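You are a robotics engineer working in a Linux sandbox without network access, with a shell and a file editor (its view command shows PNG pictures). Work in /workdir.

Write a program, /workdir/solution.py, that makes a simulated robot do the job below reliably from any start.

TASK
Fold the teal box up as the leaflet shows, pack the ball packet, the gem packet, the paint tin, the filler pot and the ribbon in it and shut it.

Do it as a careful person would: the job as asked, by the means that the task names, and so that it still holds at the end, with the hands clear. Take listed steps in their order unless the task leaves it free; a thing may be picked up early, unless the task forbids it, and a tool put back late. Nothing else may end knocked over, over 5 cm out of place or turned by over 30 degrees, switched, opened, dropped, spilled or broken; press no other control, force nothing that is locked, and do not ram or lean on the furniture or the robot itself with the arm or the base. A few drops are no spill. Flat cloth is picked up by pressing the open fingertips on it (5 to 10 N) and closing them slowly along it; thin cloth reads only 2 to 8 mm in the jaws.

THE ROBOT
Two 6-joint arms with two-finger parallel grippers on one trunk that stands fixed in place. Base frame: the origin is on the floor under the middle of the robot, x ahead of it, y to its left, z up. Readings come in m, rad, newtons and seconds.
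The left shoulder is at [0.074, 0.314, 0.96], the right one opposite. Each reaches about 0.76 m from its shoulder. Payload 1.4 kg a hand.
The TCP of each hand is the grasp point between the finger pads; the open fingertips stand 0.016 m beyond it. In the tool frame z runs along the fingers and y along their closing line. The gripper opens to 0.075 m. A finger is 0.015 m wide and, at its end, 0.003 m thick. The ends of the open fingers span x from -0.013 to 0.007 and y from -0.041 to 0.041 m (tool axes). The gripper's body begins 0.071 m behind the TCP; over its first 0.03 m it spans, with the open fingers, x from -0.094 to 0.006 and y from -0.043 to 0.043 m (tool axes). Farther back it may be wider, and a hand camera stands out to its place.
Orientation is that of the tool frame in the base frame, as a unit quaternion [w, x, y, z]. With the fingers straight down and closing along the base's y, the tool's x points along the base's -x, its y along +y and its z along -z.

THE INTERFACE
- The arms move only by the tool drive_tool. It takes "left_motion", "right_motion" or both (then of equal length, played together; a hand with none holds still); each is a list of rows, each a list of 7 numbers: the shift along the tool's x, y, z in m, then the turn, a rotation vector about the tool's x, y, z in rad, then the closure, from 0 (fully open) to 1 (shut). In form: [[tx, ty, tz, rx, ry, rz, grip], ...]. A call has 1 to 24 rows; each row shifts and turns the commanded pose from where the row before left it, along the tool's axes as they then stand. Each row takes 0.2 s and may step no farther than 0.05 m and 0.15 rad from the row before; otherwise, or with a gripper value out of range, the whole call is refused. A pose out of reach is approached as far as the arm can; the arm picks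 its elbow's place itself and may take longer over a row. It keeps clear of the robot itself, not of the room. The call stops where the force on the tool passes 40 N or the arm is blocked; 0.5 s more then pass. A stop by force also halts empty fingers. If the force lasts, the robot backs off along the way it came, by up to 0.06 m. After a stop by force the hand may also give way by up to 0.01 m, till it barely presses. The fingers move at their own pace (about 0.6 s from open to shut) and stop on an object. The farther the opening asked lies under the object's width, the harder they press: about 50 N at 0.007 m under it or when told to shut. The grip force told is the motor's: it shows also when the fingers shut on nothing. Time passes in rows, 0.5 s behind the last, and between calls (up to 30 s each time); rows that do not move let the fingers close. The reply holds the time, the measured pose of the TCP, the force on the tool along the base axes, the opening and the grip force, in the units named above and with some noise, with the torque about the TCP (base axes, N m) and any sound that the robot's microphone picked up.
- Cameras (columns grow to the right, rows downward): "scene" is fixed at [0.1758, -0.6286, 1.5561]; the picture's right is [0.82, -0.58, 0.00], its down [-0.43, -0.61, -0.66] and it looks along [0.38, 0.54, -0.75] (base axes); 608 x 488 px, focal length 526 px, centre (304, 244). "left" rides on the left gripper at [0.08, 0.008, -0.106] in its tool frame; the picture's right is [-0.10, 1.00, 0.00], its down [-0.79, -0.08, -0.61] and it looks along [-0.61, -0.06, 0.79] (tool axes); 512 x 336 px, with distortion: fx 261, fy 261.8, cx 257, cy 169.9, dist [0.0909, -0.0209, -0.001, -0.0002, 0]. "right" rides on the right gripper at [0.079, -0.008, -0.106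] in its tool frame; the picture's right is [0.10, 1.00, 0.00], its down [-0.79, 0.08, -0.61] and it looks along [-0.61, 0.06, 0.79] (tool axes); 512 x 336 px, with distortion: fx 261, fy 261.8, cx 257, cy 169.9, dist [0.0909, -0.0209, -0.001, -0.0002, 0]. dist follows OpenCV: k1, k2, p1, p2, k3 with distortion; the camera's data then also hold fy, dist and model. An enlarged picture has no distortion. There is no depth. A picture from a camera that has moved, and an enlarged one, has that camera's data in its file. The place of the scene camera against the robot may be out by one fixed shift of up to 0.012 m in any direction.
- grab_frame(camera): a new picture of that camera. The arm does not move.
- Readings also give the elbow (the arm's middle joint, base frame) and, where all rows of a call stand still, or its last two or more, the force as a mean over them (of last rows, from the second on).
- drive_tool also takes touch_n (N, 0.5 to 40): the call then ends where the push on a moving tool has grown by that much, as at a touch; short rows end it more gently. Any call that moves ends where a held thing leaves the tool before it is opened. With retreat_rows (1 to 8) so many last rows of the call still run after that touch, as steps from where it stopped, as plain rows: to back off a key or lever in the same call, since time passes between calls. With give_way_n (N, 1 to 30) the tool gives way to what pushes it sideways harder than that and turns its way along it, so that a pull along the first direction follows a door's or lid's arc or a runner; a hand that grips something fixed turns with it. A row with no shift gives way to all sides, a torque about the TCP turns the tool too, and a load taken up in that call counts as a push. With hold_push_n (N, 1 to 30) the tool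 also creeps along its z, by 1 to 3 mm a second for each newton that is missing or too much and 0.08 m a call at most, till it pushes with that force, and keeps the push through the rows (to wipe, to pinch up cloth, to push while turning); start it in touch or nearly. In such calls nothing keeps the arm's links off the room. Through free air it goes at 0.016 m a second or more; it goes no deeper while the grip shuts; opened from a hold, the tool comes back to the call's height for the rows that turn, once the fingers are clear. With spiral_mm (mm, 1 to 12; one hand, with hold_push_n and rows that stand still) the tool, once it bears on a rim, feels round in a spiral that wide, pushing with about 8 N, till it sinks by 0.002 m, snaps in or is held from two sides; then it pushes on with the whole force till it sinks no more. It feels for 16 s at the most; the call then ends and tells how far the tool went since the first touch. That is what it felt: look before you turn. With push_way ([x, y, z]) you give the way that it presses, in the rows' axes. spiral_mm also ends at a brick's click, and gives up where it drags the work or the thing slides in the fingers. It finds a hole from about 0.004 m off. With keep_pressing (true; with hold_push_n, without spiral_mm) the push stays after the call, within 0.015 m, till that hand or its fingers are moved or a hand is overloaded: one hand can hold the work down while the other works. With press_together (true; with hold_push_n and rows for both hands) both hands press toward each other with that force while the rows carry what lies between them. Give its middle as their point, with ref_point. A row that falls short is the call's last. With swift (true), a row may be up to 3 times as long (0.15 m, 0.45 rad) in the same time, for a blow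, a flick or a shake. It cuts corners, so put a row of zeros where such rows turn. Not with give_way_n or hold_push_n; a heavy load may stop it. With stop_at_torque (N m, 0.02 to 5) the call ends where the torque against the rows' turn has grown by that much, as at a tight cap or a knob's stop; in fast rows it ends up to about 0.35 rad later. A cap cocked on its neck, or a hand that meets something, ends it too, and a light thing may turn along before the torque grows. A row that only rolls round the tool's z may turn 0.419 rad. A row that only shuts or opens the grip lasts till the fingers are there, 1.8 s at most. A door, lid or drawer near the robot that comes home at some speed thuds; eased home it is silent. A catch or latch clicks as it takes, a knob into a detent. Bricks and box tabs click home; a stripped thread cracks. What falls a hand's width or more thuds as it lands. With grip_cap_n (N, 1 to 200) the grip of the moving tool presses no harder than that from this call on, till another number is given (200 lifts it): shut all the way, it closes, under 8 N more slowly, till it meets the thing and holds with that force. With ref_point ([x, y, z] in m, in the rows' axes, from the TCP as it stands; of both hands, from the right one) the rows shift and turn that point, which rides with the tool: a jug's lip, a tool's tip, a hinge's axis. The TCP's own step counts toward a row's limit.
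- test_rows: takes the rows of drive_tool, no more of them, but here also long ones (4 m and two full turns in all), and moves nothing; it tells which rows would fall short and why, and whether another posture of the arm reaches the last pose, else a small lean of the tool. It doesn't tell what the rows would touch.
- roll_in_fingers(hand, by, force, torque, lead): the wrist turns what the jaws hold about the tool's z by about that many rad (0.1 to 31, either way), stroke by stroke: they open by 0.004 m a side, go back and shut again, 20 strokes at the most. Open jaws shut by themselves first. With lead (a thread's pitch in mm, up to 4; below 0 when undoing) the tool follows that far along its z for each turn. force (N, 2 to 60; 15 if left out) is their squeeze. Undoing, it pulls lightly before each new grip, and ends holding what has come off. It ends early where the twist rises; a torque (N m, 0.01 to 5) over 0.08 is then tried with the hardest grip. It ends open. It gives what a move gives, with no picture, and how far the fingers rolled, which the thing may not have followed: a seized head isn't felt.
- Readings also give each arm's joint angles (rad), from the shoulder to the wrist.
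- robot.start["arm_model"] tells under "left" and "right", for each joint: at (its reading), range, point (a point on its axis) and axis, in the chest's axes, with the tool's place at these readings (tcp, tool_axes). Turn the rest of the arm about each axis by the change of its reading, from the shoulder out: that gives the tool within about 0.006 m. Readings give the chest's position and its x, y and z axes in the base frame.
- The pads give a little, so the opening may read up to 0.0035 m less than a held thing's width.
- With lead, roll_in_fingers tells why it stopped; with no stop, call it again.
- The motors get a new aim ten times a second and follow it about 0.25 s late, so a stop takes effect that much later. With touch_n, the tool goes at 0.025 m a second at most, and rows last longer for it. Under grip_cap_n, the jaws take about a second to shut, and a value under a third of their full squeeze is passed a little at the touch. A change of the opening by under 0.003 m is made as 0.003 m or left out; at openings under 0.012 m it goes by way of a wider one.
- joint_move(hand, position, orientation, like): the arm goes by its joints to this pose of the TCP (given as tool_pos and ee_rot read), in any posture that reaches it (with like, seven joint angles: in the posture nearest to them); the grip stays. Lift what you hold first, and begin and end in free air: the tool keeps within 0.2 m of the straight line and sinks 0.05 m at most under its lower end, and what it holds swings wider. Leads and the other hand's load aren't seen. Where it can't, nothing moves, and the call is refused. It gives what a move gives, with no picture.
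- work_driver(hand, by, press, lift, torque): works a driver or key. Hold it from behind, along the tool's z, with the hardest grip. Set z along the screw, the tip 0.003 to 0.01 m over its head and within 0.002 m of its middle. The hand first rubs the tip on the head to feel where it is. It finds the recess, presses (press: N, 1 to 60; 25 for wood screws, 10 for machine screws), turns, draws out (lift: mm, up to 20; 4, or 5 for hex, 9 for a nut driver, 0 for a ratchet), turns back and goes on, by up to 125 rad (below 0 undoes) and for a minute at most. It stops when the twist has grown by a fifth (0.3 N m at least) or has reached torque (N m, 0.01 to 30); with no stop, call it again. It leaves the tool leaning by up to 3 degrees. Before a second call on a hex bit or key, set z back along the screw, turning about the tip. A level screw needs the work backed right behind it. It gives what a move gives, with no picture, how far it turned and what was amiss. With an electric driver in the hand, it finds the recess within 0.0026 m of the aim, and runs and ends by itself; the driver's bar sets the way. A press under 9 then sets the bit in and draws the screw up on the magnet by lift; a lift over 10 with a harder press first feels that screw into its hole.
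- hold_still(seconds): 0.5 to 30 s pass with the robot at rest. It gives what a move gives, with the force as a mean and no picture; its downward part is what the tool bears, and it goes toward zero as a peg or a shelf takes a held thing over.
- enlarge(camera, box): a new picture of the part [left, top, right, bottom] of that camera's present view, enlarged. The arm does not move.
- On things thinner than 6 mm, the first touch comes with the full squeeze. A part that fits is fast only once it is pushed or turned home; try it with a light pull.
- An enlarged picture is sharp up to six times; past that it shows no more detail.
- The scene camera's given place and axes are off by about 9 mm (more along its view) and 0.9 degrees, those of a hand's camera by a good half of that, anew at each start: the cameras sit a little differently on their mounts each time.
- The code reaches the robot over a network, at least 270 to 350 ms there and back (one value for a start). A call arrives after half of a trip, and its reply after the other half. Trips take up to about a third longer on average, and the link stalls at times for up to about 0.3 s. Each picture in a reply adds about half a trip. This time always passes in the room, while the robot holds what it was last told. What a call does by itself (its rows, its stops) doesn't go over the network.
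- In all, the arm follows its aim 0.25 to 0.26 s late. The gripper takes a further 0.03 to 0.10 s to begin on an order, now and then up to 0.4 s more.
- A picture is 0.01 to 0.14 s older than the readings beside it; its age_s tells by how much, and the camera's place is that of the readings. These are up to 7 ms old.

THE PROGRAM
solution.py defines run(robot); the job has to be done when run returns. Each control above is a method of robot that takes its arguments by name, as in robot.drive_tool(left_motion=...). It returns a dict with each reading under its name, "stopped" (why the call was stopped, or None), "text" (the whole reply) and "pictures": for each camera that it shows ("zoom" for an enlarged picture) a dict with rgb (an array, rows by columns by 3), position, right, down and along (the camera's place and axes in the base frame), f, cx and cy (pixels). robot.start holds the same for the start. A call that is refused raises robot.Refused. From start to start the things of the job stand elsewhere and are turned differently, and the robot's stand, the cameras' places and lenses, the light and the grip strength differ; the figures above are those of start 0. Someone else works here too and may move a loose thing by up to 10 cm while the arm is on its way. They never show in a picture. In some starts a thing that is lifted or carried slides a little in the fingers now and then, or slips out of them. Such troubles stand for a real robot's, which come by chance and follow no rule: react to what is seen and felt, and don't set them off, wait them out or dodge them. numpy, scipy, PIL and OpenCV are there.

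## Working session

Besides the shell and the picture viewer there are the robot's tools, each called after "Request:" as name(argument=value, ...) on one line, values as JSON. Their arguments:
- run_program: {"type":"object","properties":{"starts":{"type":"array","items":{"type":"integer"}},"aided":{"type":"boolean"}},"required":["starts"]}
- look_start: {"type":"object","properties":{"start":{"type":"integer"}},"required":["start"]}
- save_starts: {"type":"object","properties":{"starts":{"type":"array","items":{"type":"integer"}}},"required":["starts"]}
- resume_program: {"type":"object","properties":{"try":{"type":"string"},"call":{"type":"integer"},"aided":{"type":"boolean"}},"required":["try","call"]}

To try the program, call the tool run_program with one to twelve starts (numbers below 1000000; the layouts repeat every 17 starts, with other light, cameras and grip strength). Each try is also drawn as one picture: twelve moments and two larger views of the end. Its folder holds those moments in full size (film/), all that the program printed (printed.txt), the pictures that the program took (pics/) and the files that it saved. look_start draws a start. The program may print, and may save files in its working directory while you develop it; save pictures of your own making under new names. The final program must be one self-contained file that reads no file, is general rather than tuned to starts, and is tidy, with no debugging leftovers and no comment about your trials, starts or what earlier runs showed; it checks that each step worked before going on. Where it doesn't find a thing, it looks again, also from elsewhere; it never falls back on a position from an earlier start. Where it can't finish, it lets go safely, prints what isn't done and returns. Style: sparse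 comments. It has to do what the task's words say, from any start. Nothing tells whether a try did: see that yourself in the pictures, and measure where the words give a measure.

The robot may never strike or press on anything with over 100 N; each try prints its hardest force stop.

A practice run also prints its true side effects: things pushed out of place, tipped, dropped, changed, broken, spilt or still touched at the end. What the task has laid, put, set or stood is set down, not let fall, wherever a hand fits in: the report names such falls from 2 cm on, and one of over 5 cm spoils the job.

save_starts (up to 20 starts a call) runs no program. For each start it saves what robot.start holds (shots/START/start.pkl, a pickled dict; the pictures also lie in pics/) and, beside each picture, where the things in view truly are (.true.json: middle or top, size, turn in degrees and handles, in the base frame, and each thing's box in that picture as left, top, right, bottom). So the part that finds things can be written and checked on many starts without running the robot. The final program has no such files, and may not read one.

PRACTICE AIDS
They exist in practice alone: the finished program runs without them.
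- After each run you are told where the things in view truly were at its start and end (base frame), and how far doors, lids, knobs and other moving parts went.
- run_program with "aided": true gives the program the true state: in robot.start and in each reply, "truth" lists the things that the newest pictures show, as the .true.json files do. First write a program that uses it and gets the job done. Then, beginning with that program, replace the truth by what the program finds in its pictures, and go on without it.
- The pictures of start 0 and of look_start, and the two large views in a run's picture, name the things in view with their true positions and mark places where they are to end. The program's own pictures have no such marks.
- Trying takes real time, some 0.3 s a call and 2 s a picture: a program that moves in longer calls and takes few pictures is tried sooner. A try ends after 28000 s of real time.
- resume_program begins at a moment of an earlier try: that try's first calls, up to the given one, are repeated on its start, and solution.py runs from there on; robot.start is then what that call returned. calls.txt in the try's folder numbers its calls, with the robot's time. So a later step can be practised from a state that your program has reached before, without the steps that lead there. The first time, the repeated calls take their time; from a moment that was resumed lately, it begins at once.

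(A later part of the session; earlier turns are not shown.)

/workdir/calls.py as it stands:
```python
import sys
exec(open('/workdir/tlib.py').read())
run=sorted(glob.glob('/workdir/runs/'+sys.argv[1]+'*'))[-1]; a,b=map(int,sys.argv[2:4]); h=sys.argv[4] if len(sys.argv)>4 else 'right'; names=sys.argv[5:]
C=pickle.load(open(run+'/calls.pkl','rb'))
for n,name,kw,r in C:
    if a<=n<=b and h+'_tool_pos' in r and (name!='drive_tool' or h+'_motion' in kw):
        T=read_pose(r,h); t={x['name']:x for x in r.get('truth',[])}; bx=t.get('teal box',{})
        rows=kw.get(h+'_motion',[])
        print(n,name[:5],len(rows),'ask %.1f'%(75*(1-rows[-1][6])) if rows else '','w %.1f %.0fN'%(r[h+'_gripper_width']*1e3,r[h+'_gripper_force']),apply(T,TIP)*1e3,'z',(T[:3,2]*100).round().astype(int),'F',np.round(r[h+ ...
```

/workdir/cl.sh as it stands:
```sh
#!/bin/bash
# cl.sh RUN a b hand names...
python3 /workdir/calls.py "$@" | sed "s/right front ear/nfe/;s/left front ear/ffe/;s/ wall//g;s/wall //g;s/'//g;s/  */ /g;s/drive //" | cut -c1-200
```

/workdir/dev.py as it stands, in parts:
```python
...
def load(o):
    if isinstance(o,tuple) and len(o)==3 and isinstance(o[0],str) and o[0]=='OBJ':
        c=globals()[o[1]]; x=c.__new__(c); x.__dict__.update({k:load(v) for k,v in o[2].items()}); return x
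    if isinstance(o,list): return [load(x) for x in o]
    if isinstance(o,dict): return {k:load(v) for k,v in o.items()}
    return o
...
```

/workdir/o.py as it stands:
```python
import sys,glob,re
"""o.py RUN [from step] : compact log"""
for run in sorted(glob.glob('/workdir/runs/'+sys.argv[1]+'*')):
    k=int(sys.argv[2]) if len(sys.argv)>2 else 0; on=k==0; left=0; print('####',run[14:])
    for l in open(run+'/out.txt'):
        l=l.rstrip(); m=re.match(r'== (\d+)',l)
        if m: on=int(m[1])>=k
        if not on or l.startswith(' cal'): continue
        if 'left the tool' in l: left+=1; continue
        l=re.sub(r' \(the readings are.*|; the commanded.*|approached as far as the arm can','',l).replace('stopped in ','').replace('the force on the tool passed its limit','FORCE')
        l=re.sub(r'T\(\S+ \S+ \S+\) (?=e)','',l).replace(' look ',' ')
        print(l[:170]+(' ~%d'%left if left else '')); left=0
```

```bash
cd /workdir && ./cl.sh 074_start22 60 70 right "left side"; echo; ./cl.sh 074_start25 133 142 right "left side"; echo; ./cl.sh 074_start20 57 68 right "left side"; echo; ./cl.sh 074_start31 76 92 right "left side"; echo; ./cl.sh 074_start28 106 112 right "right side";  ./cl.sh 074_start28 134 146 right "right side"; echo; ./cl.sh 074_start33 77 83 right "right side"; ./cl.sh 074_start33 93 100 right "right side"
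```

```text
60 2 ask 62.5 w 62.1 0N [ 461. -196.1 740.5] z [ -9 -2 -100] F [0 0 3] [0.355, -0.183, 0.741] {left side: 17.7}
61 2 ask 62.5 w 62.1 0N [ 460.9 -195.9 740.2] z [ -10 -2 -100] F [-2 0 9] [0.355, -0.183, 0.741] {left side: 17.7}
62 8 ask 21.8 w 25.2 18N [ 464.6 -195.9 752.9] z [-10 -2 -99] F [1 1 8] [0.353, -0.182, 0.741] {left side: 33.5}
63 10 ask 3.5 w 2.3 38N [ 436.5 -196.7 779.2] z [-11 -2 -99] F [ 3 0 -1] [0.354, -0.183, 0.742] {left side: 88.0}
64 1 ask 3.5 w 4.3 0N [ 441.6 -193.3 771.9] z [ -9 -2 -100] F [0 0 2] [0.326, -0.185, 0.742] {left side: 37.3}
65 1 ask 0.0 w 0.0 45N [ 441.2 -193.1 771. ] z [ -9 -2 -100] F [1 0 1] [0.326, -0.185, 0.742] {left side: 37.2}
66 3 ask 75.0 w 75.1 0N [ 466.7 -193. 748.3] z [ -9 -2 -100] F [-8 -2 2] [0.336, -0.183, 0.742] {left side: 32.3}
67 1 ask 75.0 w 75.1 0N [ 466.8 -192.9 748.5] z [ -9 -2 -100] F [-3 -1 2] [0.336, -0.183, 0.742] {left side: 32.3}
68 4 ask 75.0 w 75.1 0N [ 467.8 -194. 813. ] z [-10 -2 -99] F [-2 0 -2] [0.336, -0.183, 0.742] {left side: 32.3}
69 joint 0 w 75.1 0N [ 467.7 -193.3 812.8] z [-10 -2 -99] F [-1 0 -1] [0.336, -0.183, 0.742] {left side: 32.3}
70 1 ask 75.0 w 75.1 0N [ 466.2 -195. 818. ] z [-11 -2 -99] F [ 7 2 -1] [0.336, -0.183, 0.742] {left side: 32.3}

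133 2 ask 62.8 w 63.0 0N [ 514.8 -178.2 742.2] z [ 1 5 -100] F [-2 -1 2] [0.408, -0.184, 0.741] {left side: 16.4}
134 2 ask 62.8 w 63.0 0N [ 514.5 -177.9 740.9] z [ 0 5 -100] F [-4 -1 8] [0.408, -0.184, 0.741] {left side: 16.4}
135 8 ask 22.0 w 24.8 16N [ 517.9 -179. 753.2] z [ 0 4 -100] F [0 0 7] [0.403, -0.184, 0.741] {left side: 32.5}
136 10 ask 3.4 w 8.0 16N [ 498.3 -179.7 775.3] z [ -3 3 -100] F [0 0 0] [0.394, -0.184, 0.741] {left side: 62.1}
137 5 ask 3.4 w 6.3 26N [ 496. -178.4 779.1] z [ 2 4 -100] F [4 2 3] [0.393, -0.183, 0.741] {left side: 64.5}
138 1 ask 0.0 w 6.3 26N [ 495.6 -178.2 779.1] z [ 2 4 -100] F [3 0 4] [0.393, -0.183, 0.741] {left side: 64.7}
139 3 ask 75.0 w 74.8 0N [ 520.8 -176.5 751.5] z [ 2 4 -100] F [-3 -1 0] [0.386, -0.183, 0.742] {left side: 29.3}
140 1 ask 75.0 w 74.8 0N [ 521. -176.6 751.4] z [ 1 4 -100] F [-4 -1 1] [0.386, -0.183, 0.742] {left side: 29.3}
141 4 ask 75.0 w 74.8 0N [ 520.9 -176.7 813.7] z [ 0 4 -100] F [-6 -2 0] [0.386, -0.183, 0.742] {left side: 29.3}
142 joint 0 w 74.8 0N [ 521.8 -176.2 813.9] z [ 1 4 -100] F [5 1 0] [0.386, -0.183, 0.742] {left side: 29.3}

57 2 ask 62.3 w 61.9 0N [ 528.6 -423.9 741.9] z [ -5 2 -100] F [ 2 -1 5] [0.425, -0.391, 0.741] {left side: 17.7}
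58 2 ask 62.3 w 61.9 1N [ 528.5 -423.7 741.2] z [ -6 2 -100] F [-4 1 8] [0.425, -0.391, 0.741] {left side: 17.7}
59 8 ask 21.7 w 24.8 16N [ 531.8 -425.8 754.3] z [ -6 2 -100] F [-2 0 8] [0.423, -0.391, 0.741] {left side: 33.6}
60 10 ask 3.5 w 4.6 9N [ 510.3 -419.3 778.7] z [ -5 1 -100] F [0 0 1] [0.425, -0.391, 0.742] {left side: 80.4}
61 1 ask 3.5 w 4.6 9N [ 510.7 -418.5 777.8] z [ -5 1 -100] F [0 0 4] [0.425, -0.391, 0.741] {left side: 80.4}
62 1 ask 0.0 w 4.6 9N [ 510.7 -418.7 778. ] z [ -5 1 -100] F [ 1 -1 4] [0.425, -0.391, 0.741] {left side: 80.4}
63 16 ask 0.0 w 3.2 60N [ 494. -412.2 758.3] z [ 78 -29 -56] F [ 0 -1 8] [0.439, -0.397, 0.743] 1 {left side: 142.0}
64 hold_ 0 w 2.1 60N [ 491.9 -411.1 755.6] z [ 77 -28 -56] F [0 0 4] [0.439, -0.397, 0.743] 1 {left side: 146.5}
65 14 ask 0.0 w 2.1 60N [ 516.9 -420.4 779.1] z [ -2 0 -100] F [-6 1 1] [0.441, -0.394, 0.741] {left side: 92.1}
66 1 ask 40.0 w 39.9 0N [ 511.3 -417.1 771.7] z [ -4 1 -100] F [0 0 0] [0.441, -0.394, 0.742] {left side: 86.5}
67 1 ask 40.0 w 39.9 0N [ 511.2 -417.1 771.6] z [ -4 1 -100] F [0 1 0] [0.441, -0.394, 0.742] {left side: 86.5}
68 4 ask 75.0 w 74.9 0N [ 534.9 -423.8 822. ] z [ -5 1 -100] F [-6 2 0] [0.441, -0.394, 0.742] {left side: 86.5}

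76 1 ask 61.2 w 60.8 0N [ 495.2 -225.7 746.5] z [ -1 -2 -100] F [-3 -1 0] [0.391, -0.22, 0.742] {left side: 21.1}
77 2 ask 61.2 w 60.8 0N [ 495.7 -225.8 743.4] z [ -1 -2 -100] F [-3 0 2] [0.391, -0.22, 0.741] {left side: 21.1}
78 2 ask 61.2 w 60.8 0N [ 495.3 -224.9 742.7] z [ -1 -2 -100] F [3 0 8] [0.391, -0.22, 0.741] {left side: 21.1}
79 7 ask 25.8 w 28.4 14N [ 497.8 -224.9 752.7] z [ -2 -2 -100] F [-1 -1 8] [0.388, -0.22, 0.741] {left side: 34.9}
80 10 ask 3.7 w 14.8 10N [ 491.8 -224.7 767.2] z [ -3 -2 -100] F [2 0 1] [0.387, -0.22, 0.742] {left side: 54.1}
81 7 ask 3.7 w 12.0 9N [ 489.7 -225. 771.7] z [ -2 -2 -100] F [0 1 1] [0.385, -0.219, 0.741] {left side: 56.4}
82 5 ask 3.7 w 12.4 2N [ 480.6 -223.8 777.9] z [ -3 -2 -100] F [3 1 1] [0.372, -0.219, 0.746] 2 {left side: 49.4}
83 3 ask 3.7 w 4.8 12N [ 469.5 -225.9 781.7] z [ -3 -3 -100] F [ 2 -1 0] [0.377, -0.22, 0.742] {left side: 75.7}
84 1 ask 3.7 w 4.8 11N [ 467.5 -226.5 781.7] z [ -3 -4 -100] F [ 0 0 -1] [0.375, -0.22, 0.742] {left side: 75.6}
85 1 ask 3.7 w 4.4 10N [ 468.7 -227.9 782. ] z [ -3 -4 -100] F [0 0 0] [0.378, -0.222, 0.742] {left side: 77.6}
86 1 ask 3.7 w 4.8 12N [ 471. -228. 780.4] z [ -2 -4 -100] F [-1 1 6] [0.378, -0.222, 0.741] {left side: 75.5}
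87 1 ask 0.0 w 5.2 13N [ 471.2 -228. 780.5] z [ -2 -4 -100] F [0 1 6] [0.378, -0.222, 0.741] {left side: 75.1}
88 16 ask 0.0 w 3.2 60N [ 459.7 -224.3 766.9] z [ 86 -7 -51] F [0 1 7] [0.412, -0.223, 0.743] 1 {left side: 141.9}
89 hold_ 0 w 2.0 60N [ 456.9 -224.4 763.8] z [ 85 -7 -52] F [ 0 -1 5] [0.412, -0.223, 0.743] 1 {left side: 146.8}
90 14 ask 0.0 w 2.0 60N [ 491.6 -226.6 782.8] z [ 6 -3 -100] F [-4 -2 4] [0.415, -0.221, 0.741] {left side: 93.9}
91 1 ask 40.0 w 40.0 0N [ 479.7 -225.2 769.3] z [ 0 -3 -100] F [-4 -2 0] [0.415, -0.221, 0.742] {left side: 86.6}
92 1 ask 40.0 w 40.0 1N [ 479.7 -225.6 769.3] z [ 0 -3 -100] F [0 0 0] [0.415, -0.221, 0.742] {left side: 86.6}

106 1 ask 61.9 w 62.2 0N [ 258.3 -235.8 743. ] z [ 0 1 -100] F [-2 0 2] [0.369, -0.243, 0.741] {right side: 19.7}
107 1 ask 61.9 w 61.8 0N [ 258.5 -235.3 742.9] z [ 0 1 -100] F [-2 -1 2] [0.369, -0.243, 0.741] {right side: 19.7}
108 2 ask 61.9 w 61.8 0N [ 258.6 -235.2 741.9] z [ 1 1 -100] F [-4 0 13] [0.369, -0.243, 0.741] {right side: 19.7}
109 2 ask 61.9 w 61.8 0N [ 257.9 -234.3 742.1] z [ 0 1 -100] F [ 0 1 13] [0.369, -0.243, 0.741] {right side: 19.7}
110 7 ask 26.2 w 46.2 2N [ 260.4 -235.3 744.1] z [ 1 0 -100] F [-1 0 2] [0.37, -0.243, 0.741] {right side: 22.4}
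111 2 ask 75.0 w 75.1 0N [ 254.1 -234.5 745.8] z [ 1 1 -100] F [2 0 0] [0.37, -0.243, 0.742] {right side: 21.1}
112 1 ask 75.0 w 75.1 0N [ 254.1 -234.7 745.8] z [ 1 1 -100] F [ 1 0 -1] [0.37, -0.243, 0.742] {right side: 21.1}
134 1 ask 61.6 w 61.8 0N [ 261.4 -233.9 742.7] z [ 1 1 -100] F [0 0 1] [0.371, -0.243, 0.741] {right side: 21.3}
135 2 ask 61.6 w 61.4 0N [ 261.8 -233.9 741.9] z [ 1 1 -100] F [-4 0 13] [0.371, -0.243, 0.741] {right side: 21.3}
136 2 ask 61.6 w 61.8 0N [ 260.8 -233.2 741.6] z [ 1 1 -100] F [ 0 0 11] [0.371, -0.243, 0.741] {right side: 21.3}
137 7 ask 26.0 w 28.9 18N [ 259.2 -233.3 751.5] z [ 1 1 -100] F [-2 2 12] [0.372, -0.243, 0.741] {right side: 33.9}
138 11 ask 3.6 w 8.1 9N [ 279.5 -234.5 772.7] z [ 5 0 -100] F [0 0 0] [0.376, -0.243, 0.741] {right side: 70.2}
139 4 ask 3.6 w 4.4 6N [ 290.2 -233.2 772. ] z [ 5 1 -100] F [0 0 0] [0.378, -0.241, 0.742] {right side: 81.4}
140 2 ask 3.6 w 4.8 6N [ 291. -233.5 770.9] z [ 3 2 -100] F [-3 3 4] [0.378, -0.241, 0.741] {right side: 82.5}
141 1 ask 0.0 w 2.2 60N [ 294.4 -233.8 770.8] z [ 4 2 -100] F [-2 1 6] [0.378, -0.241, 0.741] {right side: 88.0}
142 16 ask 0.0 w 2.2 61N [ 305.1 -237.4 759.2] z [-74 3 -68] F [-3 0 3] [0.369, -0.243, 0.742] {right side: 137.4}
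143 hold_ 0 w 1.9 60N [ 305.4 -238. 759.3] z [-73 3 -68] F [-2 -1 4] [0.369, -0.243, 0.741] {right side: 137.6}
144 8 ask 0.0 w 1.9 60N [ 284.9 -235.2 771. ] z [ -1 2 -100] F [ 2 -1 10] [0.367, -0.244, 0.742] {right side: 91.2}
145 1 ask 40.0 w 40.0 0N [ 284.5 -235.6 771.4] z [ -1 2 -100] F [-1 -1 1] [0.367, -0.244, 0.742] {right side: 81.1}
146 1 ask 40.0 w 40.0 0N [ 284.6 -235.6 771.4] z [ -1 2 -100] F [-1 1 1] [0.367, -0.244, 0.742] {right side: 81.1}

77 4 ask 75.0 w 75.0 0N [ 419.3 -177. 747.3] z [ 4 3 -100] F [-1 0 1] [0.504, -0.164, 0.742] {right side: 61.2}
78 2 ask 75.0 w 75.0 0N [ 419.3 -176.8 743.5] z [ 4 2 -100] F [0 0 3] [0.504, -0.164, 0.741] {right side: 61.2}
79 6 ask 75.0 w 75.0 0N [ 413.7 -177. 739.1] z [ 2 3 -100] F [ 3 1 20] [0.504, -0.164, 0.741] {right side: 61.2}
80 12 ask 52.5 w 54.3 0N [ 428.2 -180.6 743.8] z [-21 9 -97] F [-2 1 21] [0.504, -0.164, 0.741] {right side: 89.3}
81 12 ask 34.0 w 33.1 0N [ 440.8 -184.5 742.2] z [-42 15 -90] F [-20 -3 27] [0.504, -0.164, 0.741] {right side: 126.6}
82 7 ask 24.6 w 34.7 2N [ 443.2 -181.6 748.8] z [-41 16 -90] F [4 1 2] [0.509, -0.163, 0.741] {right side: 120.9}
83 5 ask 75.0 w 74.7 0N [ 423.3 -181.1 745.3] z [ 4 4 -100] F [ 5 2 -1] [0.521, -0.166, 0.741] {right side: 69.4}
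93 4 ask 69.6 w 69.7 0N [ 439.8 -180.5 747.8] z [ 4 3 -100] F [0 0 1] [0.521, -0.166, 0.742] {right side: 69.4}
94 1 ask 69.6 w 69.7 0N [ 438.7 -179.9 746.2] z [ 4 3 -100] F [-1 0 1] [0.521, -0.166, 0.742] {right side: 69.4}
95 1 ask 69.6 w 69.7 0N [ 438.9 -180.1 746.5] z [ 4 3 -100] F [-1 0 1] [0.521, -0.166, 0.742] {right side: 69.4}
96 2 ask 69.6 w 69.7 0N [ 439.6 -179.7 744. ] z [ 4 3 -100] F [-1 0 2] [0.521, -0.166, 0.741] {right side: 69.4}
97 6 ask 69.6 w 69.7 0N [ 435.5 -178.6 739.3] z [ 2 3 -100] F [ 0 0 21] [0.521, -0.166, 0.741] {right side: 69.4}
98 12 ask 44.7 w 46.0 0N [ 449.7 -183.5 742.7] z [-21 8 -98] F [-3 0 20] [0.52, -0.165, 0.741] {right side: 99.0}
99 12 ask 30.9 w 32.4 2N [ 460.5 -184.3 747.7] z [-36 14 -92] F [2 1 3] [0.525, -0.164, 0.741] {right side: 128.9}
100 5 ask 75.0 w 75.0 0N [ 441.7 -179.8 745. ] z [ 5 4 -100] F [4 2 0] [0.54, -0.165, 0.741] {right side: 72.4}
```

```bash
cd /workdir && for s in 18 19 20 22 23 25 26 28 29 31 33; do python3 o.py 074_start$s | sed -n '1p;/== 8 /,/== 9 /p' | grep -v '^==' | cut -c1-130; done
```

```text
#### 074_start18
 #444 r n179 0.88 UNSHOWN e(14 -1 -0.7 z-0.6) back 0/? fw 0/12
 #447 r n147 0.95 UNSHOWN e(14 -2 -0.7 z0.4) back -1/? fw 6/12
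 #450 r n178 0.84 UNSHOWN e(13 -0 -0.5 z-0.7) back 1/? fw 5/?
 #453 r n171 0.97 e(11 -2 -0.6 z1.5) back -0/? fw 10/?
 #471 r n112 0.88 e(16 -4 -0.6 z0.8) fw 18/20
 #492 r n94 0.90 e(16 -3 -0.5 z1.5) fw 83/84 ~2
 #511 r n158 0.94 e(15 -5 0.4 z0.5) fw 93/93
 #530 r n101 0.93 e(17 -4 -0.4 z-0.3) nw 16/20
 #549 r n95 0.93 e(18 -4 -0.4 z-0.4) nw 72/72 ~1
 #568 r n92 0.96 e(18 -7 -0.5 z-0.1) nw 91/91
 #589 r n150 0.83 UNSHOWN e(15 -1 -0.5 z-1.3) flap 1/18
 #592 r n276 0.89 e(14 -3 -0.4 z0.8) flap 17/?
 #615 r n127 0.89 e(15 -4 -0.9 z-1.1) flap 69/67 ~1
#### 074_start19
 #428 r n181 0.75 UNSHOWN e(-17 3 -0.8 z0.1) back -0/? fw 1/14
 #431 r n169 0.97 UNSHOWN e(-17 -0 -0.8 z0.9) back -1/0 fw 16/?
 #434 r n211 0.85 UNSHOWN e(-17 1 -0.7 z0.1) back -2/? fw 24/?
 #437 r n154 0.87 e(-17 -1 -0.9 z1.0) back -0/0 fw 12/?
 #459 r n148 0.79 e(-15 -1 -0.8 z1.4) fw 84/86 ~1
 #480 r n104 0.91 e(-14 -0 -0.4 z0.3) nw 17/20
 #502 r n98 0.92 e(-13 0 0.1 z0.3) nw 72/72 ~2
 #520 r n89 0.77 e(-14 -2 -0.1 z-0.3) nw 91/92
 #541 r n138 0.93 e(-15 -0 -0.2 z-1.4) flap 18/19
 #562 r n129 0.89 e(-16 -1 -0.3 z-1.6) flap 71/68 ~1
#### 074_start20
 #442 r n191 0.94 e(6 2 0.1 z0.8) top 80/83 back 1/? fw 18/18
 #464 r n111 0.97 e(6 3 0.1 z0.6) near 94/91 fw 85/86 ~1
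 #484 r n118 0.98 e(7 3 -0.3 z-1.1) nw 18/21
 #507 r n111 0.97 e(6 2 -0.5 z-1.2) nw 76/77 ~2
 #524 r n109 0.97 e(6 -0 0.0 z-1.1) nw 90/91
 #544 r n149 0.90 e(5 1 -0.2 z0.1) flap 19/18
 #563 r n141 0.90 e(5 1 -0.3 z-0.3) flap 71/69 far 93/89 ~1
#### 074_start22
 #421 r n159 0.86 e(11 -4 -0.1 z-0.2) back -0/? fw 12/19
 #444 r n93 0.82 e(10 -8 -0.1 z0.2) fw 83/83 ~1
 #463 r n100 0.91 e(10 -9 -0.1 z0.0) fw 88/88
 #483 r n93 0.89 e(11 -6 0.7 z0.5) nw 16/21
 #503 r n85 0.97 e(10 -4 0.0 z0.6) nw 70/69 ~1
 #520 r n106 0.91 e(10 -7 -0.0 z-0.4) nw 94/94
 #539 r n140 0.88 e(9 -8 -0.3 z-0.5) flap 18/18
 #558 r n129 0.86 e(10 -8 -0.4 z-0.3) flap 71/68 ~1
#### 074_start23
 #396 r n83 0.46 BAD e(-26 -28 -0.0 z-0.1) back 17/? fw 24/20
 #399 r n128 0.91 UNSHOWN e(-26 1 -0.7 z-0.3) back 0/? fw 10/20
 #402 r n167 0.78 UNSHOWN e(-28 1 -0.6 z-1.5) back 0/? fw 28/?
 #405 r n148 0.88 e(-30 -1 -0.7 z0.9) back 0/0 fw 18/?
 #427 r n119 0.89 e(-25 -4 -0.6 z0.4) fw 87/88 ~1
 #449 r n108 0.96 e(-24 -2 0.2 z0.4) nw 19/22
 #469 r n99 0.93 e(-24 -1 -0.2 z0.4) nw 83/84 ~1
 #488 r n97 0.94 e(-24 -3 -0.6 z-0.1) nw 91/92
 #511 r n131 0.89 e(-28 -2 0.4 z-1.4) flap 17/17
 #532 r n124 0.84 e(-26 -4 -0.9 z-1.7) flap 71/69 ~2
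#### 074_start25
 #433 r n183 0.89 UNSHOWN e(-10 -6 -0.9 z0.9) back 1/? fw -3/8
 #436 r n155 0.95 UNSHOWN e(-10 -8 -1.0 z0.5) back -0/? fw 8/?
 #439 r n208 0.88 UNSHOWN e(-11 -6 -0.8 z0.0) back -2/? fw 22/?
 #442 r n169 0.88 e(-11 -7 -1.0 z1.2) back 0/? fw 6/?
 #460 r n122 0.92 e(-8 -10 -0.4 z1.8) fw 16/16
 #481 r n115 0.93 e(-8 -10 -0.0 z1.3) fw 83/83 ~1
 #500 r n105 0.94 e(-9 -10 -0.7 z0.7) fw 90/90
 #518 r n113 0.95 e(-8 -8 0.3 z-1.3) nw 18/21
 #538 r n101 0.95 e(-7 -6 -0.3 z-1.4) nw 80/81 ~1
 #556 r n104 0.95 e(-8 -9 -0.5 z-1.0) nw 92/93
 #575 r n140 0.90 e(-9 -8 -0.5 z0.0) flap 19/19
 #596 r n137 0.86 e(-9 -8 -1.2 z-0.5) flap 71/69 ~2
#### 074_start26
 #423 r n170 0.85 UNSHOWN e(-3 -3 -0.7 z-0.7) back 1/0 fw -4/8
 #426 r n153 0.96 UNSHOWN e(-2 -6 -1.0 z-0.1) back 0/? fw 8/?
 #429 r n191 0.85 UNSHOWN e(-3 -3 -0.6 z-0.8) back -0/0 fw 8/?
 #432 r n158 0.84 e(-4 -6 -0.8 z1.4) back 0/0 fw 6/?
 #451 r n112 0.89 e(0 -7 -0.9 z0.4) fw 25/25
 #472 r n165 0.92 e(-0 -6 -0.6 z-0.2) fw 86/87 ~1
 #493 r n100 0.96 e(1 -5 -0.2 z-0.1) nw 18/20
 #511 r n87 0.97 e(0 -3 -0.5 z-0.1) nw 72/72
 #529 r n107 0.98 e(2 -6 -1.1 z-0.6) nw 90/91
 #550 r n138 0.96 e(0 -6 -1.1 z-0.4) flap 18/18
 #571 r n129 0.93 e(1 -6 -1.1 z-0.3) flap 72/69 ~1
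#### 074_start28
 #413 r n141 0.80 UNSHOWN e(-11 -1 0.4 z-0.4) back 1/? fw 2/8
 #416 r n137 0.88 UNSHOWN e(-11 -1 0.5 z-0.4) back 0/? fw 2/?
 #419 r n167 0.85 UNSHOWN e(-10 0 0.2 z-1.8) back 2/? fw 1/?
 #422 r n153 0.91 e(-12 -1 0.1 z0.5) back -0/? fw 7/?
 #443 r n114 0.85 e(-11 -4 -0.0 z0.7) fw 25/25
 #466 r n82 0.84 e(-10 0 0.3 z1.1) fw 82/82 ~2
 #485 r n90 0.95 e(-10 -3 -0.1 z0.5) fw 89/89
 #504 r n109 0.86 UNSHOWN e(-9 -1 0.0 z-0.2) nw 3/21
 #507 r n121 0.88 UNSHOWN e(-9 -2 -0.2 z-1.0) nw 18/21
 #510 r n181 0.79 e(-9 -3 -0.4 z-0.5) nw 21/21
 #528 r n82 0.92 e(-8 -4 -0.1 z0.2) nw 79/80 far 92/89
 #547 r n91 0.94 e(-8 -4 -0.3 z0.2) nw 91/91 far 92/89
 #568 r n123 0.87 e(-10 -2 -0.0 z-0.9) flap 19/19 far 92/89
 #589 r n114 0.84 e(-10 -1 0.1 z-1.2) flap 71/68 far 92/89 ~1
#### 074_start29
 #423 r n171 0.76 UNSHOWN e(-6 -1 -0.5 z-0.8) back 0/? fw -0/13
 #426 r n167 0.92 UNSHOWN e(-6 -4 -0.6 z0.2) back -1/? nbe 90/87 fw 17/?
 #429 r n170 0.78 UNSHOWN e(-6 -2 -0.6 z-1.0) back 6/0 fw 65/?
 #432 r n138 0.80 e(-7 -5 -0.7 z1.0) back 0/? fw 12/?
 #451 r n157 0.76 e(-5 -4 -1.0 z0.4) fw 86/87
 #472 r n105 0.83 UNSHOWN e(-4 -3 -0.1 z-0.0) nw 6/19
 #475 r n123 0.87 UNSHOWN e(-5 -7 -0.8 z-0.2) nw 19/19
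 #478 r n179 0.81 e(-3 -6 -1.2 z-0.3) nw 19/19
 #498 r n100 0.87 e(-3 -2 0.0 z0.7) nw 74/74
 #517 r n95 0.96 e(-3 -6 -0.4 z0.2) nw 93/93
 #539 r n125 0.87 e(-3 -6 -0.6 z-1.1) flap 18/18
 #559 r n117 0.86 e(-4 -6 -0.6 z-1.1) flap 71/68 ~1
#### 074_start31
 #438 r n158 0.86 e(-2 1 0.2 z-0.3) back 0/? fw 17/20
 #461 r n108 0.87 e(-0 -1 0.9 z0.6) fw 80/80 ~1
 #478 r n103 0.92 e(-0 -1 0.6 z0.6) fw 91/91
 #496 r n106 0.93 e(0 2 0.6 z-0.7) nw 17/21
 #517 r n101 0.97 e(0 3 1.0 z-0.4) nw 77/78 ~1
 #536 r n99 0.97 e(1 -0 0.8 z-0.8) nw 92/93
 #557 r n141 0.91 e(-2 0 0.8 z-1.3) flap 18/18
 #578 r n132 0.87 e(-2 3 0.1 z-1.3) flap 69/69 ~2
#### 074_start33
 #443 r n48 0.80 BAD e(-8 1 -0.0 z1.0)
 #475 r n161 0.84 UNSHOWN e(-12 4 -0.6 z-0.6) back 1/? fw -1/14
 #478 r n154 0.95 UNSHOWN e(-11 1 -0.9 z0.0) back -0/? fw 19/?
 #481 r n189 0.84 UNSHOWN e(-12 2 -0.5 z-0.8) back 2/? fw 1/?
 #484 r n152 0.83 e(-13 0 -0.7 z1.1) back -0/? fw 12/?
 #506 r n103 0.94 e(-10 0 -0.2 z0.7) fw 85/85 ~1
 #527 r n92 0.91 e(-9 -1 -0.4 z-0.2) nw 22/22
 #550 r n85 0.96 e(-10 -1 -0.4 z-0.1) nw 75/75 far 92/89 ~2
 #567 r n105 0.94 e(-10 -1 0.3 z-0.2) nw 93/93 far 92/89
 #587 r n136 0.93 e(-12 0 0.4 z-0.5) flap 18/18 far 92/89
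 #608 r n131 0.89 e(-10 -1 0.1 z-0.7) flap 71/69 far 93/89 ~2
```

```bash
cd /workdir && for s in 20 23 22; do python3 o.py 074_start$s 10 | head -42 | cut -c1-150; done
```

```text
#### 074_start20
== 10 shutting the lid #735 t=1535
  #762 steady [-41.2  76.6  52.3] T(0.367 -0.185 1) top 82 inner 98 nbe 87 far 91 fbe 87
 #774 r n151 0.90 UNSHOWN e(4 3 -0.7 z-0.6) back 26/? lid 5/-0 flap 62/62
 #777 r n228 0.72 e(5 4 -0.7 z-1.9) back 29/? lid 1/-0 flap 60/62 nw 89/85
  #777 prop T(0.367 -0.187 2) top 82 inner 98 flap 62 nw 85
  #785 swung 0 T(0.365 -0.188 0) top 82 inner 98 lid 40 flap 70 nw 85 fw 81
  #788 tuck [62, 0, 70, 34] T(0.365 -0.188 1) top 82 inner 98 lid 40 flap 76 nw 85 fw 78
  #791 tuck [63, -4, 85, 28] T(0.365 -0.188 1) top 82 inner 98 lid 48 flap 94 nw 85 fw 78
  #794 tuck [65, -7, 102, 25] T(0.365 -0.188 1) top 82 inner 98 lid 51 flap 104 nw 85 fw 78
  #797 tuck [66, -9, 116, 25] T(0.365 -0.188 1) top 82 inner 98 lid 52 flap 117 nw 85 fw 77
  #802 tuck [69, -10, 118, 24] T(0.364 -0.188 1) top 82 inner 98 lid 42 flap 110 nw 85 fw 76 ~1
  #805 tuck [73, -10, 116, 24] T(0.364 -0.188 1) top 82 inner 98 lid 48 flap 102 nw 85 fw 76
  #808 tuck [78, -10, 112, 20] T(0.364 -0.188 1) top 82 inner 98 lid 48 flap 101 nw 85 fw 75
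 #811 r n126 0.75 UNSHOWN e(4 7 -0.5 z1.5) lid 67/47 flap 95/72 nw 89/85 fw 89/75
Trouble with shutting the lid: the flap isn't in
  ! #815 row 6 (left hand): the arm was blocked (arm near the other arm)
The left hand can't withdraw: row 6 (left hand): the arm was blocked (arm near the other arm)
 #824 r n101 0.60 UNSHOWN e(7 -13 -1.0 z0.1) back 61/41 lid 3/25 flap 63/71 nw 89/85 fw 89/74
 #825 s n204 0.92 BAD e(-1 -8 -0.7 z9.2) back 51/41 lid 11/25 flap 57/71 nw 89/85 fw 89/74
 #826 s n206 0.93 BAD e(-0 -7 -0.8 z8.4) back 51/41 lid 11/25 flap 56/71 nw 89/85 fw 89/74
Trouble with shutting the lid: the box can't be made out
 #829 r n107 0.63 UNSHOWN e(7 -13 -1.1 z-0.1) back 61/41 lid 3/25 flap 63/71 nw 89/85 fw 89/74
 #830 s n205 0.92 BAD e(-0 -7 -0.7 z8.7) back 51/41 lid 11/25 flap 56/71 nw 89/85 fw 89/74
 #831 s n209 0.87 BAD e(-3 -13 -0.5 z12.3) back 54/41 lid 3/25 flap 68/71 nw 89/85 fw 89/74
Trouble with shutting the lid: the box can't be made out
 #834 r n102 0.60 UNSHOWN e(7 -13 -1.1 z-0.0) back 61/41 lid 3/25 flap 63/71 nw 89/85 fw 89/74
 #835 s n208 0.86 BAD e(-3 -12 -0.5 z11.9) back 54/41 lid 4/25 flap 67/71 nw 89/85 fw 89/74
 #836 s n197 0.85 BAD e(-2 -12 -0.6 z11.5) back 54/41 lid 4/25 flap 67/71 nw 89/85 fw 89/74
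Trouble with shutting the lid: the box can't be made out
 #839 r n159 0.88 e(5 2 -0.7 z-0.1) back 43/41 lid 24/25 flap 75/71 nw 89/85 fw 89/74
 #852 r n56 0.82 BAD e(7 2 -0.4 z0.5) nw 89/85
Trouble with shutting the lid: the box can't be made out
GAVE UP
== end #858 t=1837 T(0.369 -0.177 0) back 41 lid 25 flap 71 near 89 nbe 88 nw 85 far 89 fbe 88 fw 74
#### 074_start23
== 10 shutting the lid #679 t=1422
  #689 steady [-42.3  77.9  51.2] T(0.419 -0.034 1) top 82 inner 97 near 91 nbe 88 fbe 86
 #702 r n88 0.64 UNSHOWN e(-34 -4 -0.4 z0.2) back 29/? lid 2/-0 flap 66/61
 #705 r n206 0.70 e(-28 -0 0.1 z-1.0) back 30/? lid -0/-0 flap 60/62 nw 92/81
  #705 prop T(0.420 -0.034 2) top 82 inner 97 flap 62 near 91 nw 81
  #712 swung 20 T(0.420 -0.034 2) top 82 inner 97 lid 40 flap 62 near 91 nw 80 fw 88
  #717 tuck [62, 0, 70, 34] T(0.421 -0.034 3) top 82 inner 97 lid 40 flap 73 nw 80 fw 88 ~1
  #720 tuck [63, -4, 85, 28] T(0.421 -0.034 3) top 82 inner 97 lid 49 flap 92 nw 78 fw 88
  #723 tuck [65, -7, 102, 25] T(0.421 -0.034 3) top 82 inner 97 lid 52 flap 104 nw 78 fw 88
  #728 tuck [66, -9, 116, 25] T(0.421 -0.035 3) top 82 inner 97 lid 34 flap 127 nw 76 fw 88 ~1
  #733 tuck [69, -10, 118, 24] T(0.421 -0.035 3) top 83 inner 97 lid 40 flap 137 nw 76 fw 88 ~1
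  #736 tuck [73, -10, 116, 24] T(0.421 -0.035 3) top 83 inner 97 lid 40 flap 128 nw 76 fw 88
  #739 tuck [78, -10, 112, 20] T(0.421 -0.035 3) top 83 inner 97 lid 40 flap 124 nw 76 fw 88
 #742 r n87 0.82 e(-31 8 -0.8 z-0.1) lid 91/40 flap 95/81 nw 89/76
  #744 press (89, 81, 10, 52) 0.0367 T(0.420 -0.033 4) top 83 inner 97 lid 31 flap 79 nw 76 fw 88
  ! #745 row 1 (right hand): FORCE at 41 N
Trouble with shutting the lid: row 1 (right hand): FORCE at 41 N
 #754 r n61 0.56 BAD e(34 -19 -0.5 z-0.1) back 68/32 lid 78/19 flap 50/60 nw 89/76
 #758 r n111 0.71 UNSHOWN e(-24 4 -0.7 z-0.5) back 64/64 lid 49/50 flap 101/172 nw 89/76
 #761 r n105 0.70 UNSHOWN T(0.297 0.097 44 tilt1) e(-26 -3 -0.7 z1.8) back 20/16 lid 71/79 flap 50/172 nw 89/76
 #764 r n33 0.17 BAD T(0.461 0.162 -42 tilt2) e(-15 -69 8.0 z0.2) back 93/16 lid -0/77 flap 53/172 nw 89/76
 #768 r n84 0.47 BAD T(0.280 -0.010 90 tilt1) e(-23 -7 -91.0 z-0.0) back 20/14 lid 65/81 flap 50/172 nw 89/76
 #771 r n81 0.46 BAD e(-18 -5 -90.0 z-0.0) back 20/18 lid 66/78 flap 50/172 nw 89/76
 #772 s n170 0.86 BAD e(-28 -1 -180.7 z1.0) back 90/18 lid 90/78 flap 74/172 nw 89/76
 #775 r n120 0.76 UNSHOWN e(-29 -1 -180.9 z0.3) back 89/21 lid 90/78 flap 72/172 nw 89/76
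 #778 r n77 0.40 BAD T(0.277 -0.024 47 tilt1) e(-33 2 -90.5 z0.5) back 20/18 lid 0/83 flap 50/172 nw 89/76
 #781 r n68 0.37 BAD e(-28 -5 -90.5 z0.0) back 20/14 lid 0/84 flap 50/172 nw 89/76
 #784 r n86 0.49 BAD e(-58 -38 -0.1 z0.6) back 90/16 lid 90/80 flap 50/172 nw 89/76
 #785 s n72 0.69 BAD e(-62 -44 -1.2 z-3.4) back 95/15 lid -0/80 flap 68/172 nw 89/76
Trouble with shutting the lid: the box can't be made out
 #788 r n0 0.00 BAD e(-67 -38 -5.2 z-0.0) top 80/83 back 20/? lid 0/39 flap 50/104 fw 89/75
 #792 r n207 0.83 UNSHOWN e(-25 -0 -0.7 z0.8) top 80/83 back 21/24 lid 36/39 flap 50/104 nw 89/76 fw 89/75
 #795 r n153 0.92 UNSHOWN e(-24 -2 -1.1 z0.6) back 23/24 lid 0/39 flap 50/104 nw 89/76 fw 89/75
 #799 r n169 0.74 UNSHOWN e(-22 3 -0.8 z0.7) top 80/83 back 94/24 lid 27/39 flap 100/? nw 89/76
 #803 r n212 0.90 UNSHOWN e(-23 -1 -1.1 z0.8) back 24/24 lid 39/39 flap 50/104 nw 89/76 fw 89/75
 #804 s n87 0.44 BAD e(-94 -153 -60.1 z-4.5) top 80/83 back 66/24 lid 77/39 flap 82/104 nw 89/76 fw 89/75
 #807 r n222 0.93 UNSHOWN e(-23 -1 -1.1 z0.7) back 24/24 lid 39/39 flap 50/104 nw 89/76 fw 89/75
 #810 r n158 0.92 UNSHOWN e(-26 -1 -0.9 z0.3) back 24/24 lid 0/39 flap 50/104 nw 89/76 fw 89/75
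 #813 r n207 0.84 UNSHOWN e(-26 -0 -0.7 z0.6) back 22/24 lid 36/39 flap 50/104 nw 89/76 fw 89/75
 #816 r n150 0.70 UNSHOWN e(-21 4 -0.7 z-0.1) top 80/83 back 93/24 lid 56/39 flap 84/? nw 89/76
 #817 s n77 0.41 BAD e(-68 -187 -0.6 z-1.2) top 80/83 back 86/24 lid 67/39 flap 100/? nw 89/76
#### 074_start22
== 10 shutting the lid #735 t=1515
  #744 steady [-43.3  78.1  51.7] T(0.379 -0.048 1) top 80 inner 99 nbe 86 fbe 87
 #757 r n119 0.88 UNSHOWN e(2 -9 0.8 z1.8) back 20/? lid 4/-0 flap 65/61
 #760 r n264 0.84 e(9 -7 0.4 z0.7) back 23/? lid -0/-0 flap 61/61 nw 90/94
  #760 prop T(0.379 -0.049 1) top 80 inner 99 flap 61 nw 94
  #768 swung 8 T(0.379 -0.050 1) top 80 inner 99 lid 60 flap 61 nw 94
  #771 tuck [62, 0, 70, 34] T(0.379 -0.050 1) top 80 inner 99 lid 61 flap 65 nw 94 fw 88
  #774 tuck [63, -4, 85, 28] T(0.379 -0.050 1) top 80 inner 99 lid 63 flap 78 nw 94 fw 88
  #777 tuck [65, -7, 102, 25] T(0.379 -0.050 1) top 80 inner 99 lid 70 flap 90 nw 94 fw 88
  #780 tuck [66, -9, 116, 25] T(0.379 -0.050 1) top 80 inner 99 lid 72 flap 95 nw 93 fw 88
  #783 tuck [69, -10, 118, 24] T(0.379 -0.050 1) top 80 inner 99 lid 74 flap 94 nw 93 fw 88
  #786 tuck [73, -10, 116, 24] T(0.379 -0.050 1) top 80 inner 99 lid 78 flap 93 nw 93 fw 88
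  #789 tuck [78, -10, 112, 20] T(0.379 -0.050 1) top 81 inner 98 lid 78 flap 92 nw 93 fw 88
 #792 r n63 0.83 e(3 -4 0.1 z-0.4) lid 75/78 flap 95/89 nw 89/93
Trouble with shutting the lid: the flap isn't in
  ! #794 row 7 (left hand): the arm was blocked (hand on the other arm)
The left hand can't withdraw: row 7 (left hand): the arm was blocked (hand on the other arm)
 #803 r n80 1.00 UNSHOWN e(8 -3 -0.4 z0.0) back 85/86 lid 83/? flap 50/?
 #807 r n230 0.84 e(10 -7 -0.2 z-0.7) back 87/? lid 80/79 flap 78/92 nw 89/93
  #816 steady [-42.8  77.7  51.2] T(0.378 -0.056 3) top 81 inner 98 flap 69 nbe 88 nw 93 fbe 88
  #819 press (89, 81, 10, 52) 0.0001 T(0.378 -0.056 3) top 81 inner 98 back 45 nbe 88 nw 93 fbe 88
  #821 press (89, 86, 15, 52) -0.0003 T(0.378 -0.056 3) top 81 inner 98 back 45 nbe 88 nw 93 fbe 88
  #823 press (90, 90, 15, 52) -0.0013 T(0.378 -0.056 3) top 81 inner 98 back 45 nbe 88 nw 93 fbe 88
  #825 press (90, 92, 15, 52) -0.0006 T(0.378 -0.056 3) top 81 inner 98 back 45 nbe 88 nw 93 fbe 88
 #831 r n57 0.81 BAD e(7 -7 -0.3 z0.0) lid 89/? flap 89/69 nw 89/93
 #834 r n183 0.78 e(10 -5 -0.2 z-1.4) lid 85/44 flap 89/69 nw 89/93
Trouble with shutting the lid: the lid doesn't stay shut
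  #848 steady [-42.   76.7  51.6] T(0.378 -0.068 3) top 81 inner 98 nbe 87 fbe 88
  #852 press (89, 81, 10, 52) 0.0143 T(0.378 -0.068 3) top 82 inner 98 lid 76 flap 52 nw 93 fw 88
  #854 press (89, 86, 15, 52) 0.0228 T(0.378 -0.068 3) front 89 top 82 inner 97 lid 77 flap 49 nw 93 fw 88
  #856 press (90, 90, 15, 52) 0.0312 T(0.378 -0.068 3) front 89 top 82 inner 97 lid 77 flap 47 nw 93 fw 88
  ! #857 row 1 (right hand): FORCE at 40 N
Trouble with shutting the lid: row 1 (right hand): FORCE at 40 N
  #875 steady [-41.6  77.9  51. ] T(0.387 -0.069 4) top 85 inner 94 nbe 88 nw 92
  #879 press (89, 81, 10, 52) 0.0082 T(0.413 -0.017 42) top 91 inner 88 lid 71 flap -58 nw 90 fw 88
  #881 press (89, 86, 15, 52) 0.0098 T(0.413 -0.017 42) top 91 inner 88 lid 71 flap -58 nw 90 fw 88
  #883 press (90, 90, 15, 52) 0.0193 T(0.413 -0.017 42) top 91 inner 88 lid 71 flap -58 nw 90 fw 88
  #885 press (90, 92, 15, 52) 0.0227 T(0.413 -0.017 42) top 91 inner 88 lid 71 flap -58 nw 90 fw 88
 #891 r n41 0.22 BAD e(36 39 -34.6 z-0.3) top 80/91 inner 99/88 lid 87/70 flap 89/-0
 #894 r n138 0.67 e(10 -5 -0.2 z-1.0) top 80/91 inner 99/88 lid 90/56 flap 89/-0
== end #899 t=1884 T(0.424 -0.003 30) nw 90
```

```bash
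cd /workdir && cat > /tmp/h.py <<'E'
"""h.py RUN from name... : history of creases"""
import sys,glob,pickle
run=sorted(glob.glob('/workdir/runs/'+sys.argv[1]+'*'))[-1]; a=int(sys.argv[2]); names=sys.argv[3:]
C=pickle.load(open(run+'/calls.pkl','rb')); last={}; out=[]
for n,name,kw,r in C:
    if n<a: continue
    for x in r.get('truth',[]):
        k=x['name'][9:]
        if k in names and abs(x['now']-last.get(k,-999))>=1.5:
            last[k]=x['now']; out.append('#%d%s t%.0f %s %.0f'%(n,'L' if 'left_motion' in kw else 'R' if 'right_motion' in kw else '',r.get('t',0),''.join(w[0] for w in k.split()),x['now']))
print(run[-11:],'; '.join(out))
E
python3 /tmp/h.py 074_start23 488 "right lid wing" "left lid wing"; python3 /tmp/h.py 074_start20 524 "right lid wing" "left lid wing"; python3 /tmp/h.py 074_start18 568 "right lid wing" "left lid wing";  python3 /tmp/h.py 074_start29 517 "right lid wing" "left lid wing"; grep -n "==" runs/074_start{23,20,18}/out.txt | tail -40 | grep -E "== (9|10)"
```

```text
074_start23 #488 t0 rlw 92; #524R t1109 llw 88; #703R t1478 rlw 82; #717R t1509 rlw 80; #724R t1518 rlw 77; #786R t1703 llw 75
074_start20 #524 t0 rlw 91; #567L t1194 llw 86; #775R t1623 rlw 85; #784R t1647 llw 84; #785R t1648 llw 81; #786R t1649 llw 78; #798R t1664 llw 76; #810R t1680 llw 75
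074_start18 #568 t0 rlw 91; #619L t1338 llw 93; #816R t1753 rlw 86; #825R t1776 rlw 88; #842R t1797 llw 92
074_start29 #517 t0 rlw 93; #517 t0 llw 87
runs/074_start23/out.txt:65:== 9 packing #534 t=1130
runs/074_start23/out.txt:81:== 10 shutting the lid #679 t=1422
runs/074_start20/out.txt:66:== 9 packing #565 t=1187
runs/074_start20/out.txt:85:== 10 shutting the lid #735 t=1535
runs/074_start18/out.txt:78:== 9 packing #617 t=1331
runs/074_start18/out.txt:94:== 10 shutting the lid #777 t=1665
```

```bash
cd /workdir && cat > /tmp/h2.py <<'E'
import sys,glob,pickle
run=sorted(glob.glob('/workdir/runs/'+sys.argv[1]+'*'))[-1]; a,b=map(int,sys.argv[2:4]); k=sys.argv[4]
C=pickle.load(open(run+'/calls.pkl','rb')); out=[]; last=None
for n,name,kw,r in C:
    if not a<=n<=b or 'truth' not in r: continue
    v=[x['now'] for x in r['truth'] if x['name'][9:]==k]; v=round(v[0]) if v else None
    if v!=last: out.append('#%d %s'%(n,v)); last=v
print(run[-11:],'; '.join(out))
E
python3 /tmp/h2.py 074_start23 488 706 "right lid wing"; python3 /tmp/h2.py 074_start20 524 778 "right lid wing"; python3 /tmp/h2.py 074_start18 568 818 "right lid wing"; python3 /tmp/h2.py 074_start20 464 786 "left lid wing"; python3 o.py 074_start23 9 | head -18 | cut -c1-120; ./cl.sh 074_start23 690 704 right "right lid wing" "lid flap" "back wall"
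```

```text
074_start23 #488 92; #535 None; #537 92; #539 None; #541 92; #555 None; #569 92; #602 None; #611 92; #612 None; #615 92; #651 None; #690 92; #703 82; #704 81
074_start20 #524 91; #569 None; #580 91; #586 None; #611 91; #621 None; #636 91; #647 None; #662 91; #673 None; #688 91; #708 None; #736 91; #738 None; #751 91; #754 None; #763 91; #765 None; #775 85; #778 None
074_start18 #568 91; #621 None; #633 91; #637 None; #639 91; #649 None; #663 91; #672 None; #737 91; #747 None; #778 91; #780 None; #793 91; #798 None; #804 91; #806 None; #814 91; #816 86
074_start20 #464 86; #467 None; #567 86; #569 None; #580 86; #584 None; #636 86; #647 None; #663 86; #673 None; #700 86; #702 None; #707 86; #708 None; #736 86; #738 None; #751 86; #754 None; #765 86; #775 None; #778 86; #784 84; #785 81; #786 78
#### 074_start23
== 9 packing #534 t=1130
  #546 ball packet 1.00 z8 [-21.   2.]
  #568 ball packet 0.99 seat [33. 26.] true in box (33 27 12) yaw -1 tilt 0
  #570 gem packet 0.97 z8 [-22.   3.]
  #591 gem packet 1.00 seat [-44.  -2.] true in box (-44 -3 11) yaw 0 tilt 0
  #593 paint tin 0.99 z8 [-23.  -2.]
  #614 paint tin 1.00 seat [-34.  37.] true in box (-36 37 12) yaw -1 tilt 0
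  #616 filler pot 0.96 z8 [-26.  -1.]
  #639 filler pot 0.98 seat [-22. -58.] true in box (-23 -58 12) yaw -12 tilt 0
  #641 ribbon 1.00 z8 [-21.  -1.]
  #664 ribbon 0.88 seat [ 30. -27.] true in box (29 -24 11) yaw 1 tilt 0
  #667 ball packet 0.99 seat [33. 27.] true in box (33 27 12) yaw -1 tilt 0
  #670 gem packet 0.86 seat [-44.  -5.] true in box (-44 -5 11) yaw -1 tilt 0
  #673 paint tin 1.00 seat [-36.  39.] true in box (-36 37 12) yaw -1 tilt 0
  #676 filler pot 0.99 seat [-23. -57.] true in box (-23 -58 12) yaw -12 tilt 0
  #679 ribbon 0.90 seat [ 31. -26.] true in box (29 -24 11) yaw 1 tilt 0
== 10 shutting the lid #679 t=1422
690 24 ask 75.0 w 75.0 0N [ 415.7 -380.9 839.6] z [ 66 20 -73] F [ 2 -2 -1] [0.419, -0.034, 0.741] {lid flap: 68.7, right lid wing: 91.6}
691 4 ask 40.0 w 40.0 0N [ 417.3 -372.8 814.9] z [ 68 23 -70] F [ 0 -1 2] [0.419, -0.034, 0.741] {lid flap: 68.7, right lid wing: 91.6}
693 2 ask 40.0 w 40.0 0N [ 447.3 -354.6 777.4] z [ 68 23 -70] F [-2 1 2] [0.419, -0.034, 0.741] {lid flap: 68.7, right lid wing: 91.6}
694 1 ask 40.0 w 40.0 0N [ 447.7 -352.6 773. ] z [ 67 24 -70] F [-1 0 1] [0.419, -0.034, 0.741] {lid flap: 68.7, right lid wing: 91.5}
695 1 ask 15.0 w 15.0 0N [ 448.5 -352.5 772.5] z [ 67 24 -70] F [-1 0 1] [0.419, -0.034, 0.741] {lid flap: 68.7, right lid wing: 91.5}
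696 1 ask 0.0 w 2.0 56N [ 448.6 -351.7 772.8] z [ 67 24 -70] F [-2 0 1] [0.419, -0.034, 0.741] {lid flap: 70.1, right lid wing: 91.5}
697 19 ask 0.0 w 2.0 56N [ 433.4 -113.6 971.8] z [ 66 -58 -47] F [-2 -7 -3] [0.419, -0.035, 0.743] 1 {lid flap: 57.1, right lid wing: 91.5}
698 hold_ 0 w 2.0 56N [ 433.3 -113.1 971.8] z [ 66 -58 -48] F [-1 -3 -1] [0.419, -0.035, 0.743] 1 {lid flap: 57.1, right lid wing: 91.5}
699 15 ask 0.0 w 2.0 56N [ 453.3 -305.1 890.5] z [ 69 -3 -72] F [1 0 2] [0.42, -0.034, 0.742] {lid flap: 61.4, right lid wing: 91.5}
700 1 ask 40.0 w 40.0 0N [ 453.3 -304.9 890.5] z [ 69 -3 -72] F [0 0 2] [0.42, -0.034, 0.741] {lid flap: 61.4, right lid wing: 91.5}
701 3 ask 40.0 w 40.0 0N [ 419.8 -302.8 938.6] z [ 69 -2 -72] F [ 3 0 -1] [0.42, -0.034, 0.741] {lid flap: 61.4, right lid wing: 91.5}
703 13 ask 40.0 w 40.0 0N [ 359.4 -232.2 875.3] z [ 26 1 -97] F [-2 -1 -1] [0.42, -0.034, 0.741] {right lid wing: 81.6, lid flap: 62.0}
704 1 ask 0.0 w 0.0 42N [ 359. -232.3 875.1] z [ 26 1 -97] F [-1 0 0] [0.42, -0.034, 0.741] {right lid wing: 81.1, lid flap: 62.0}
```

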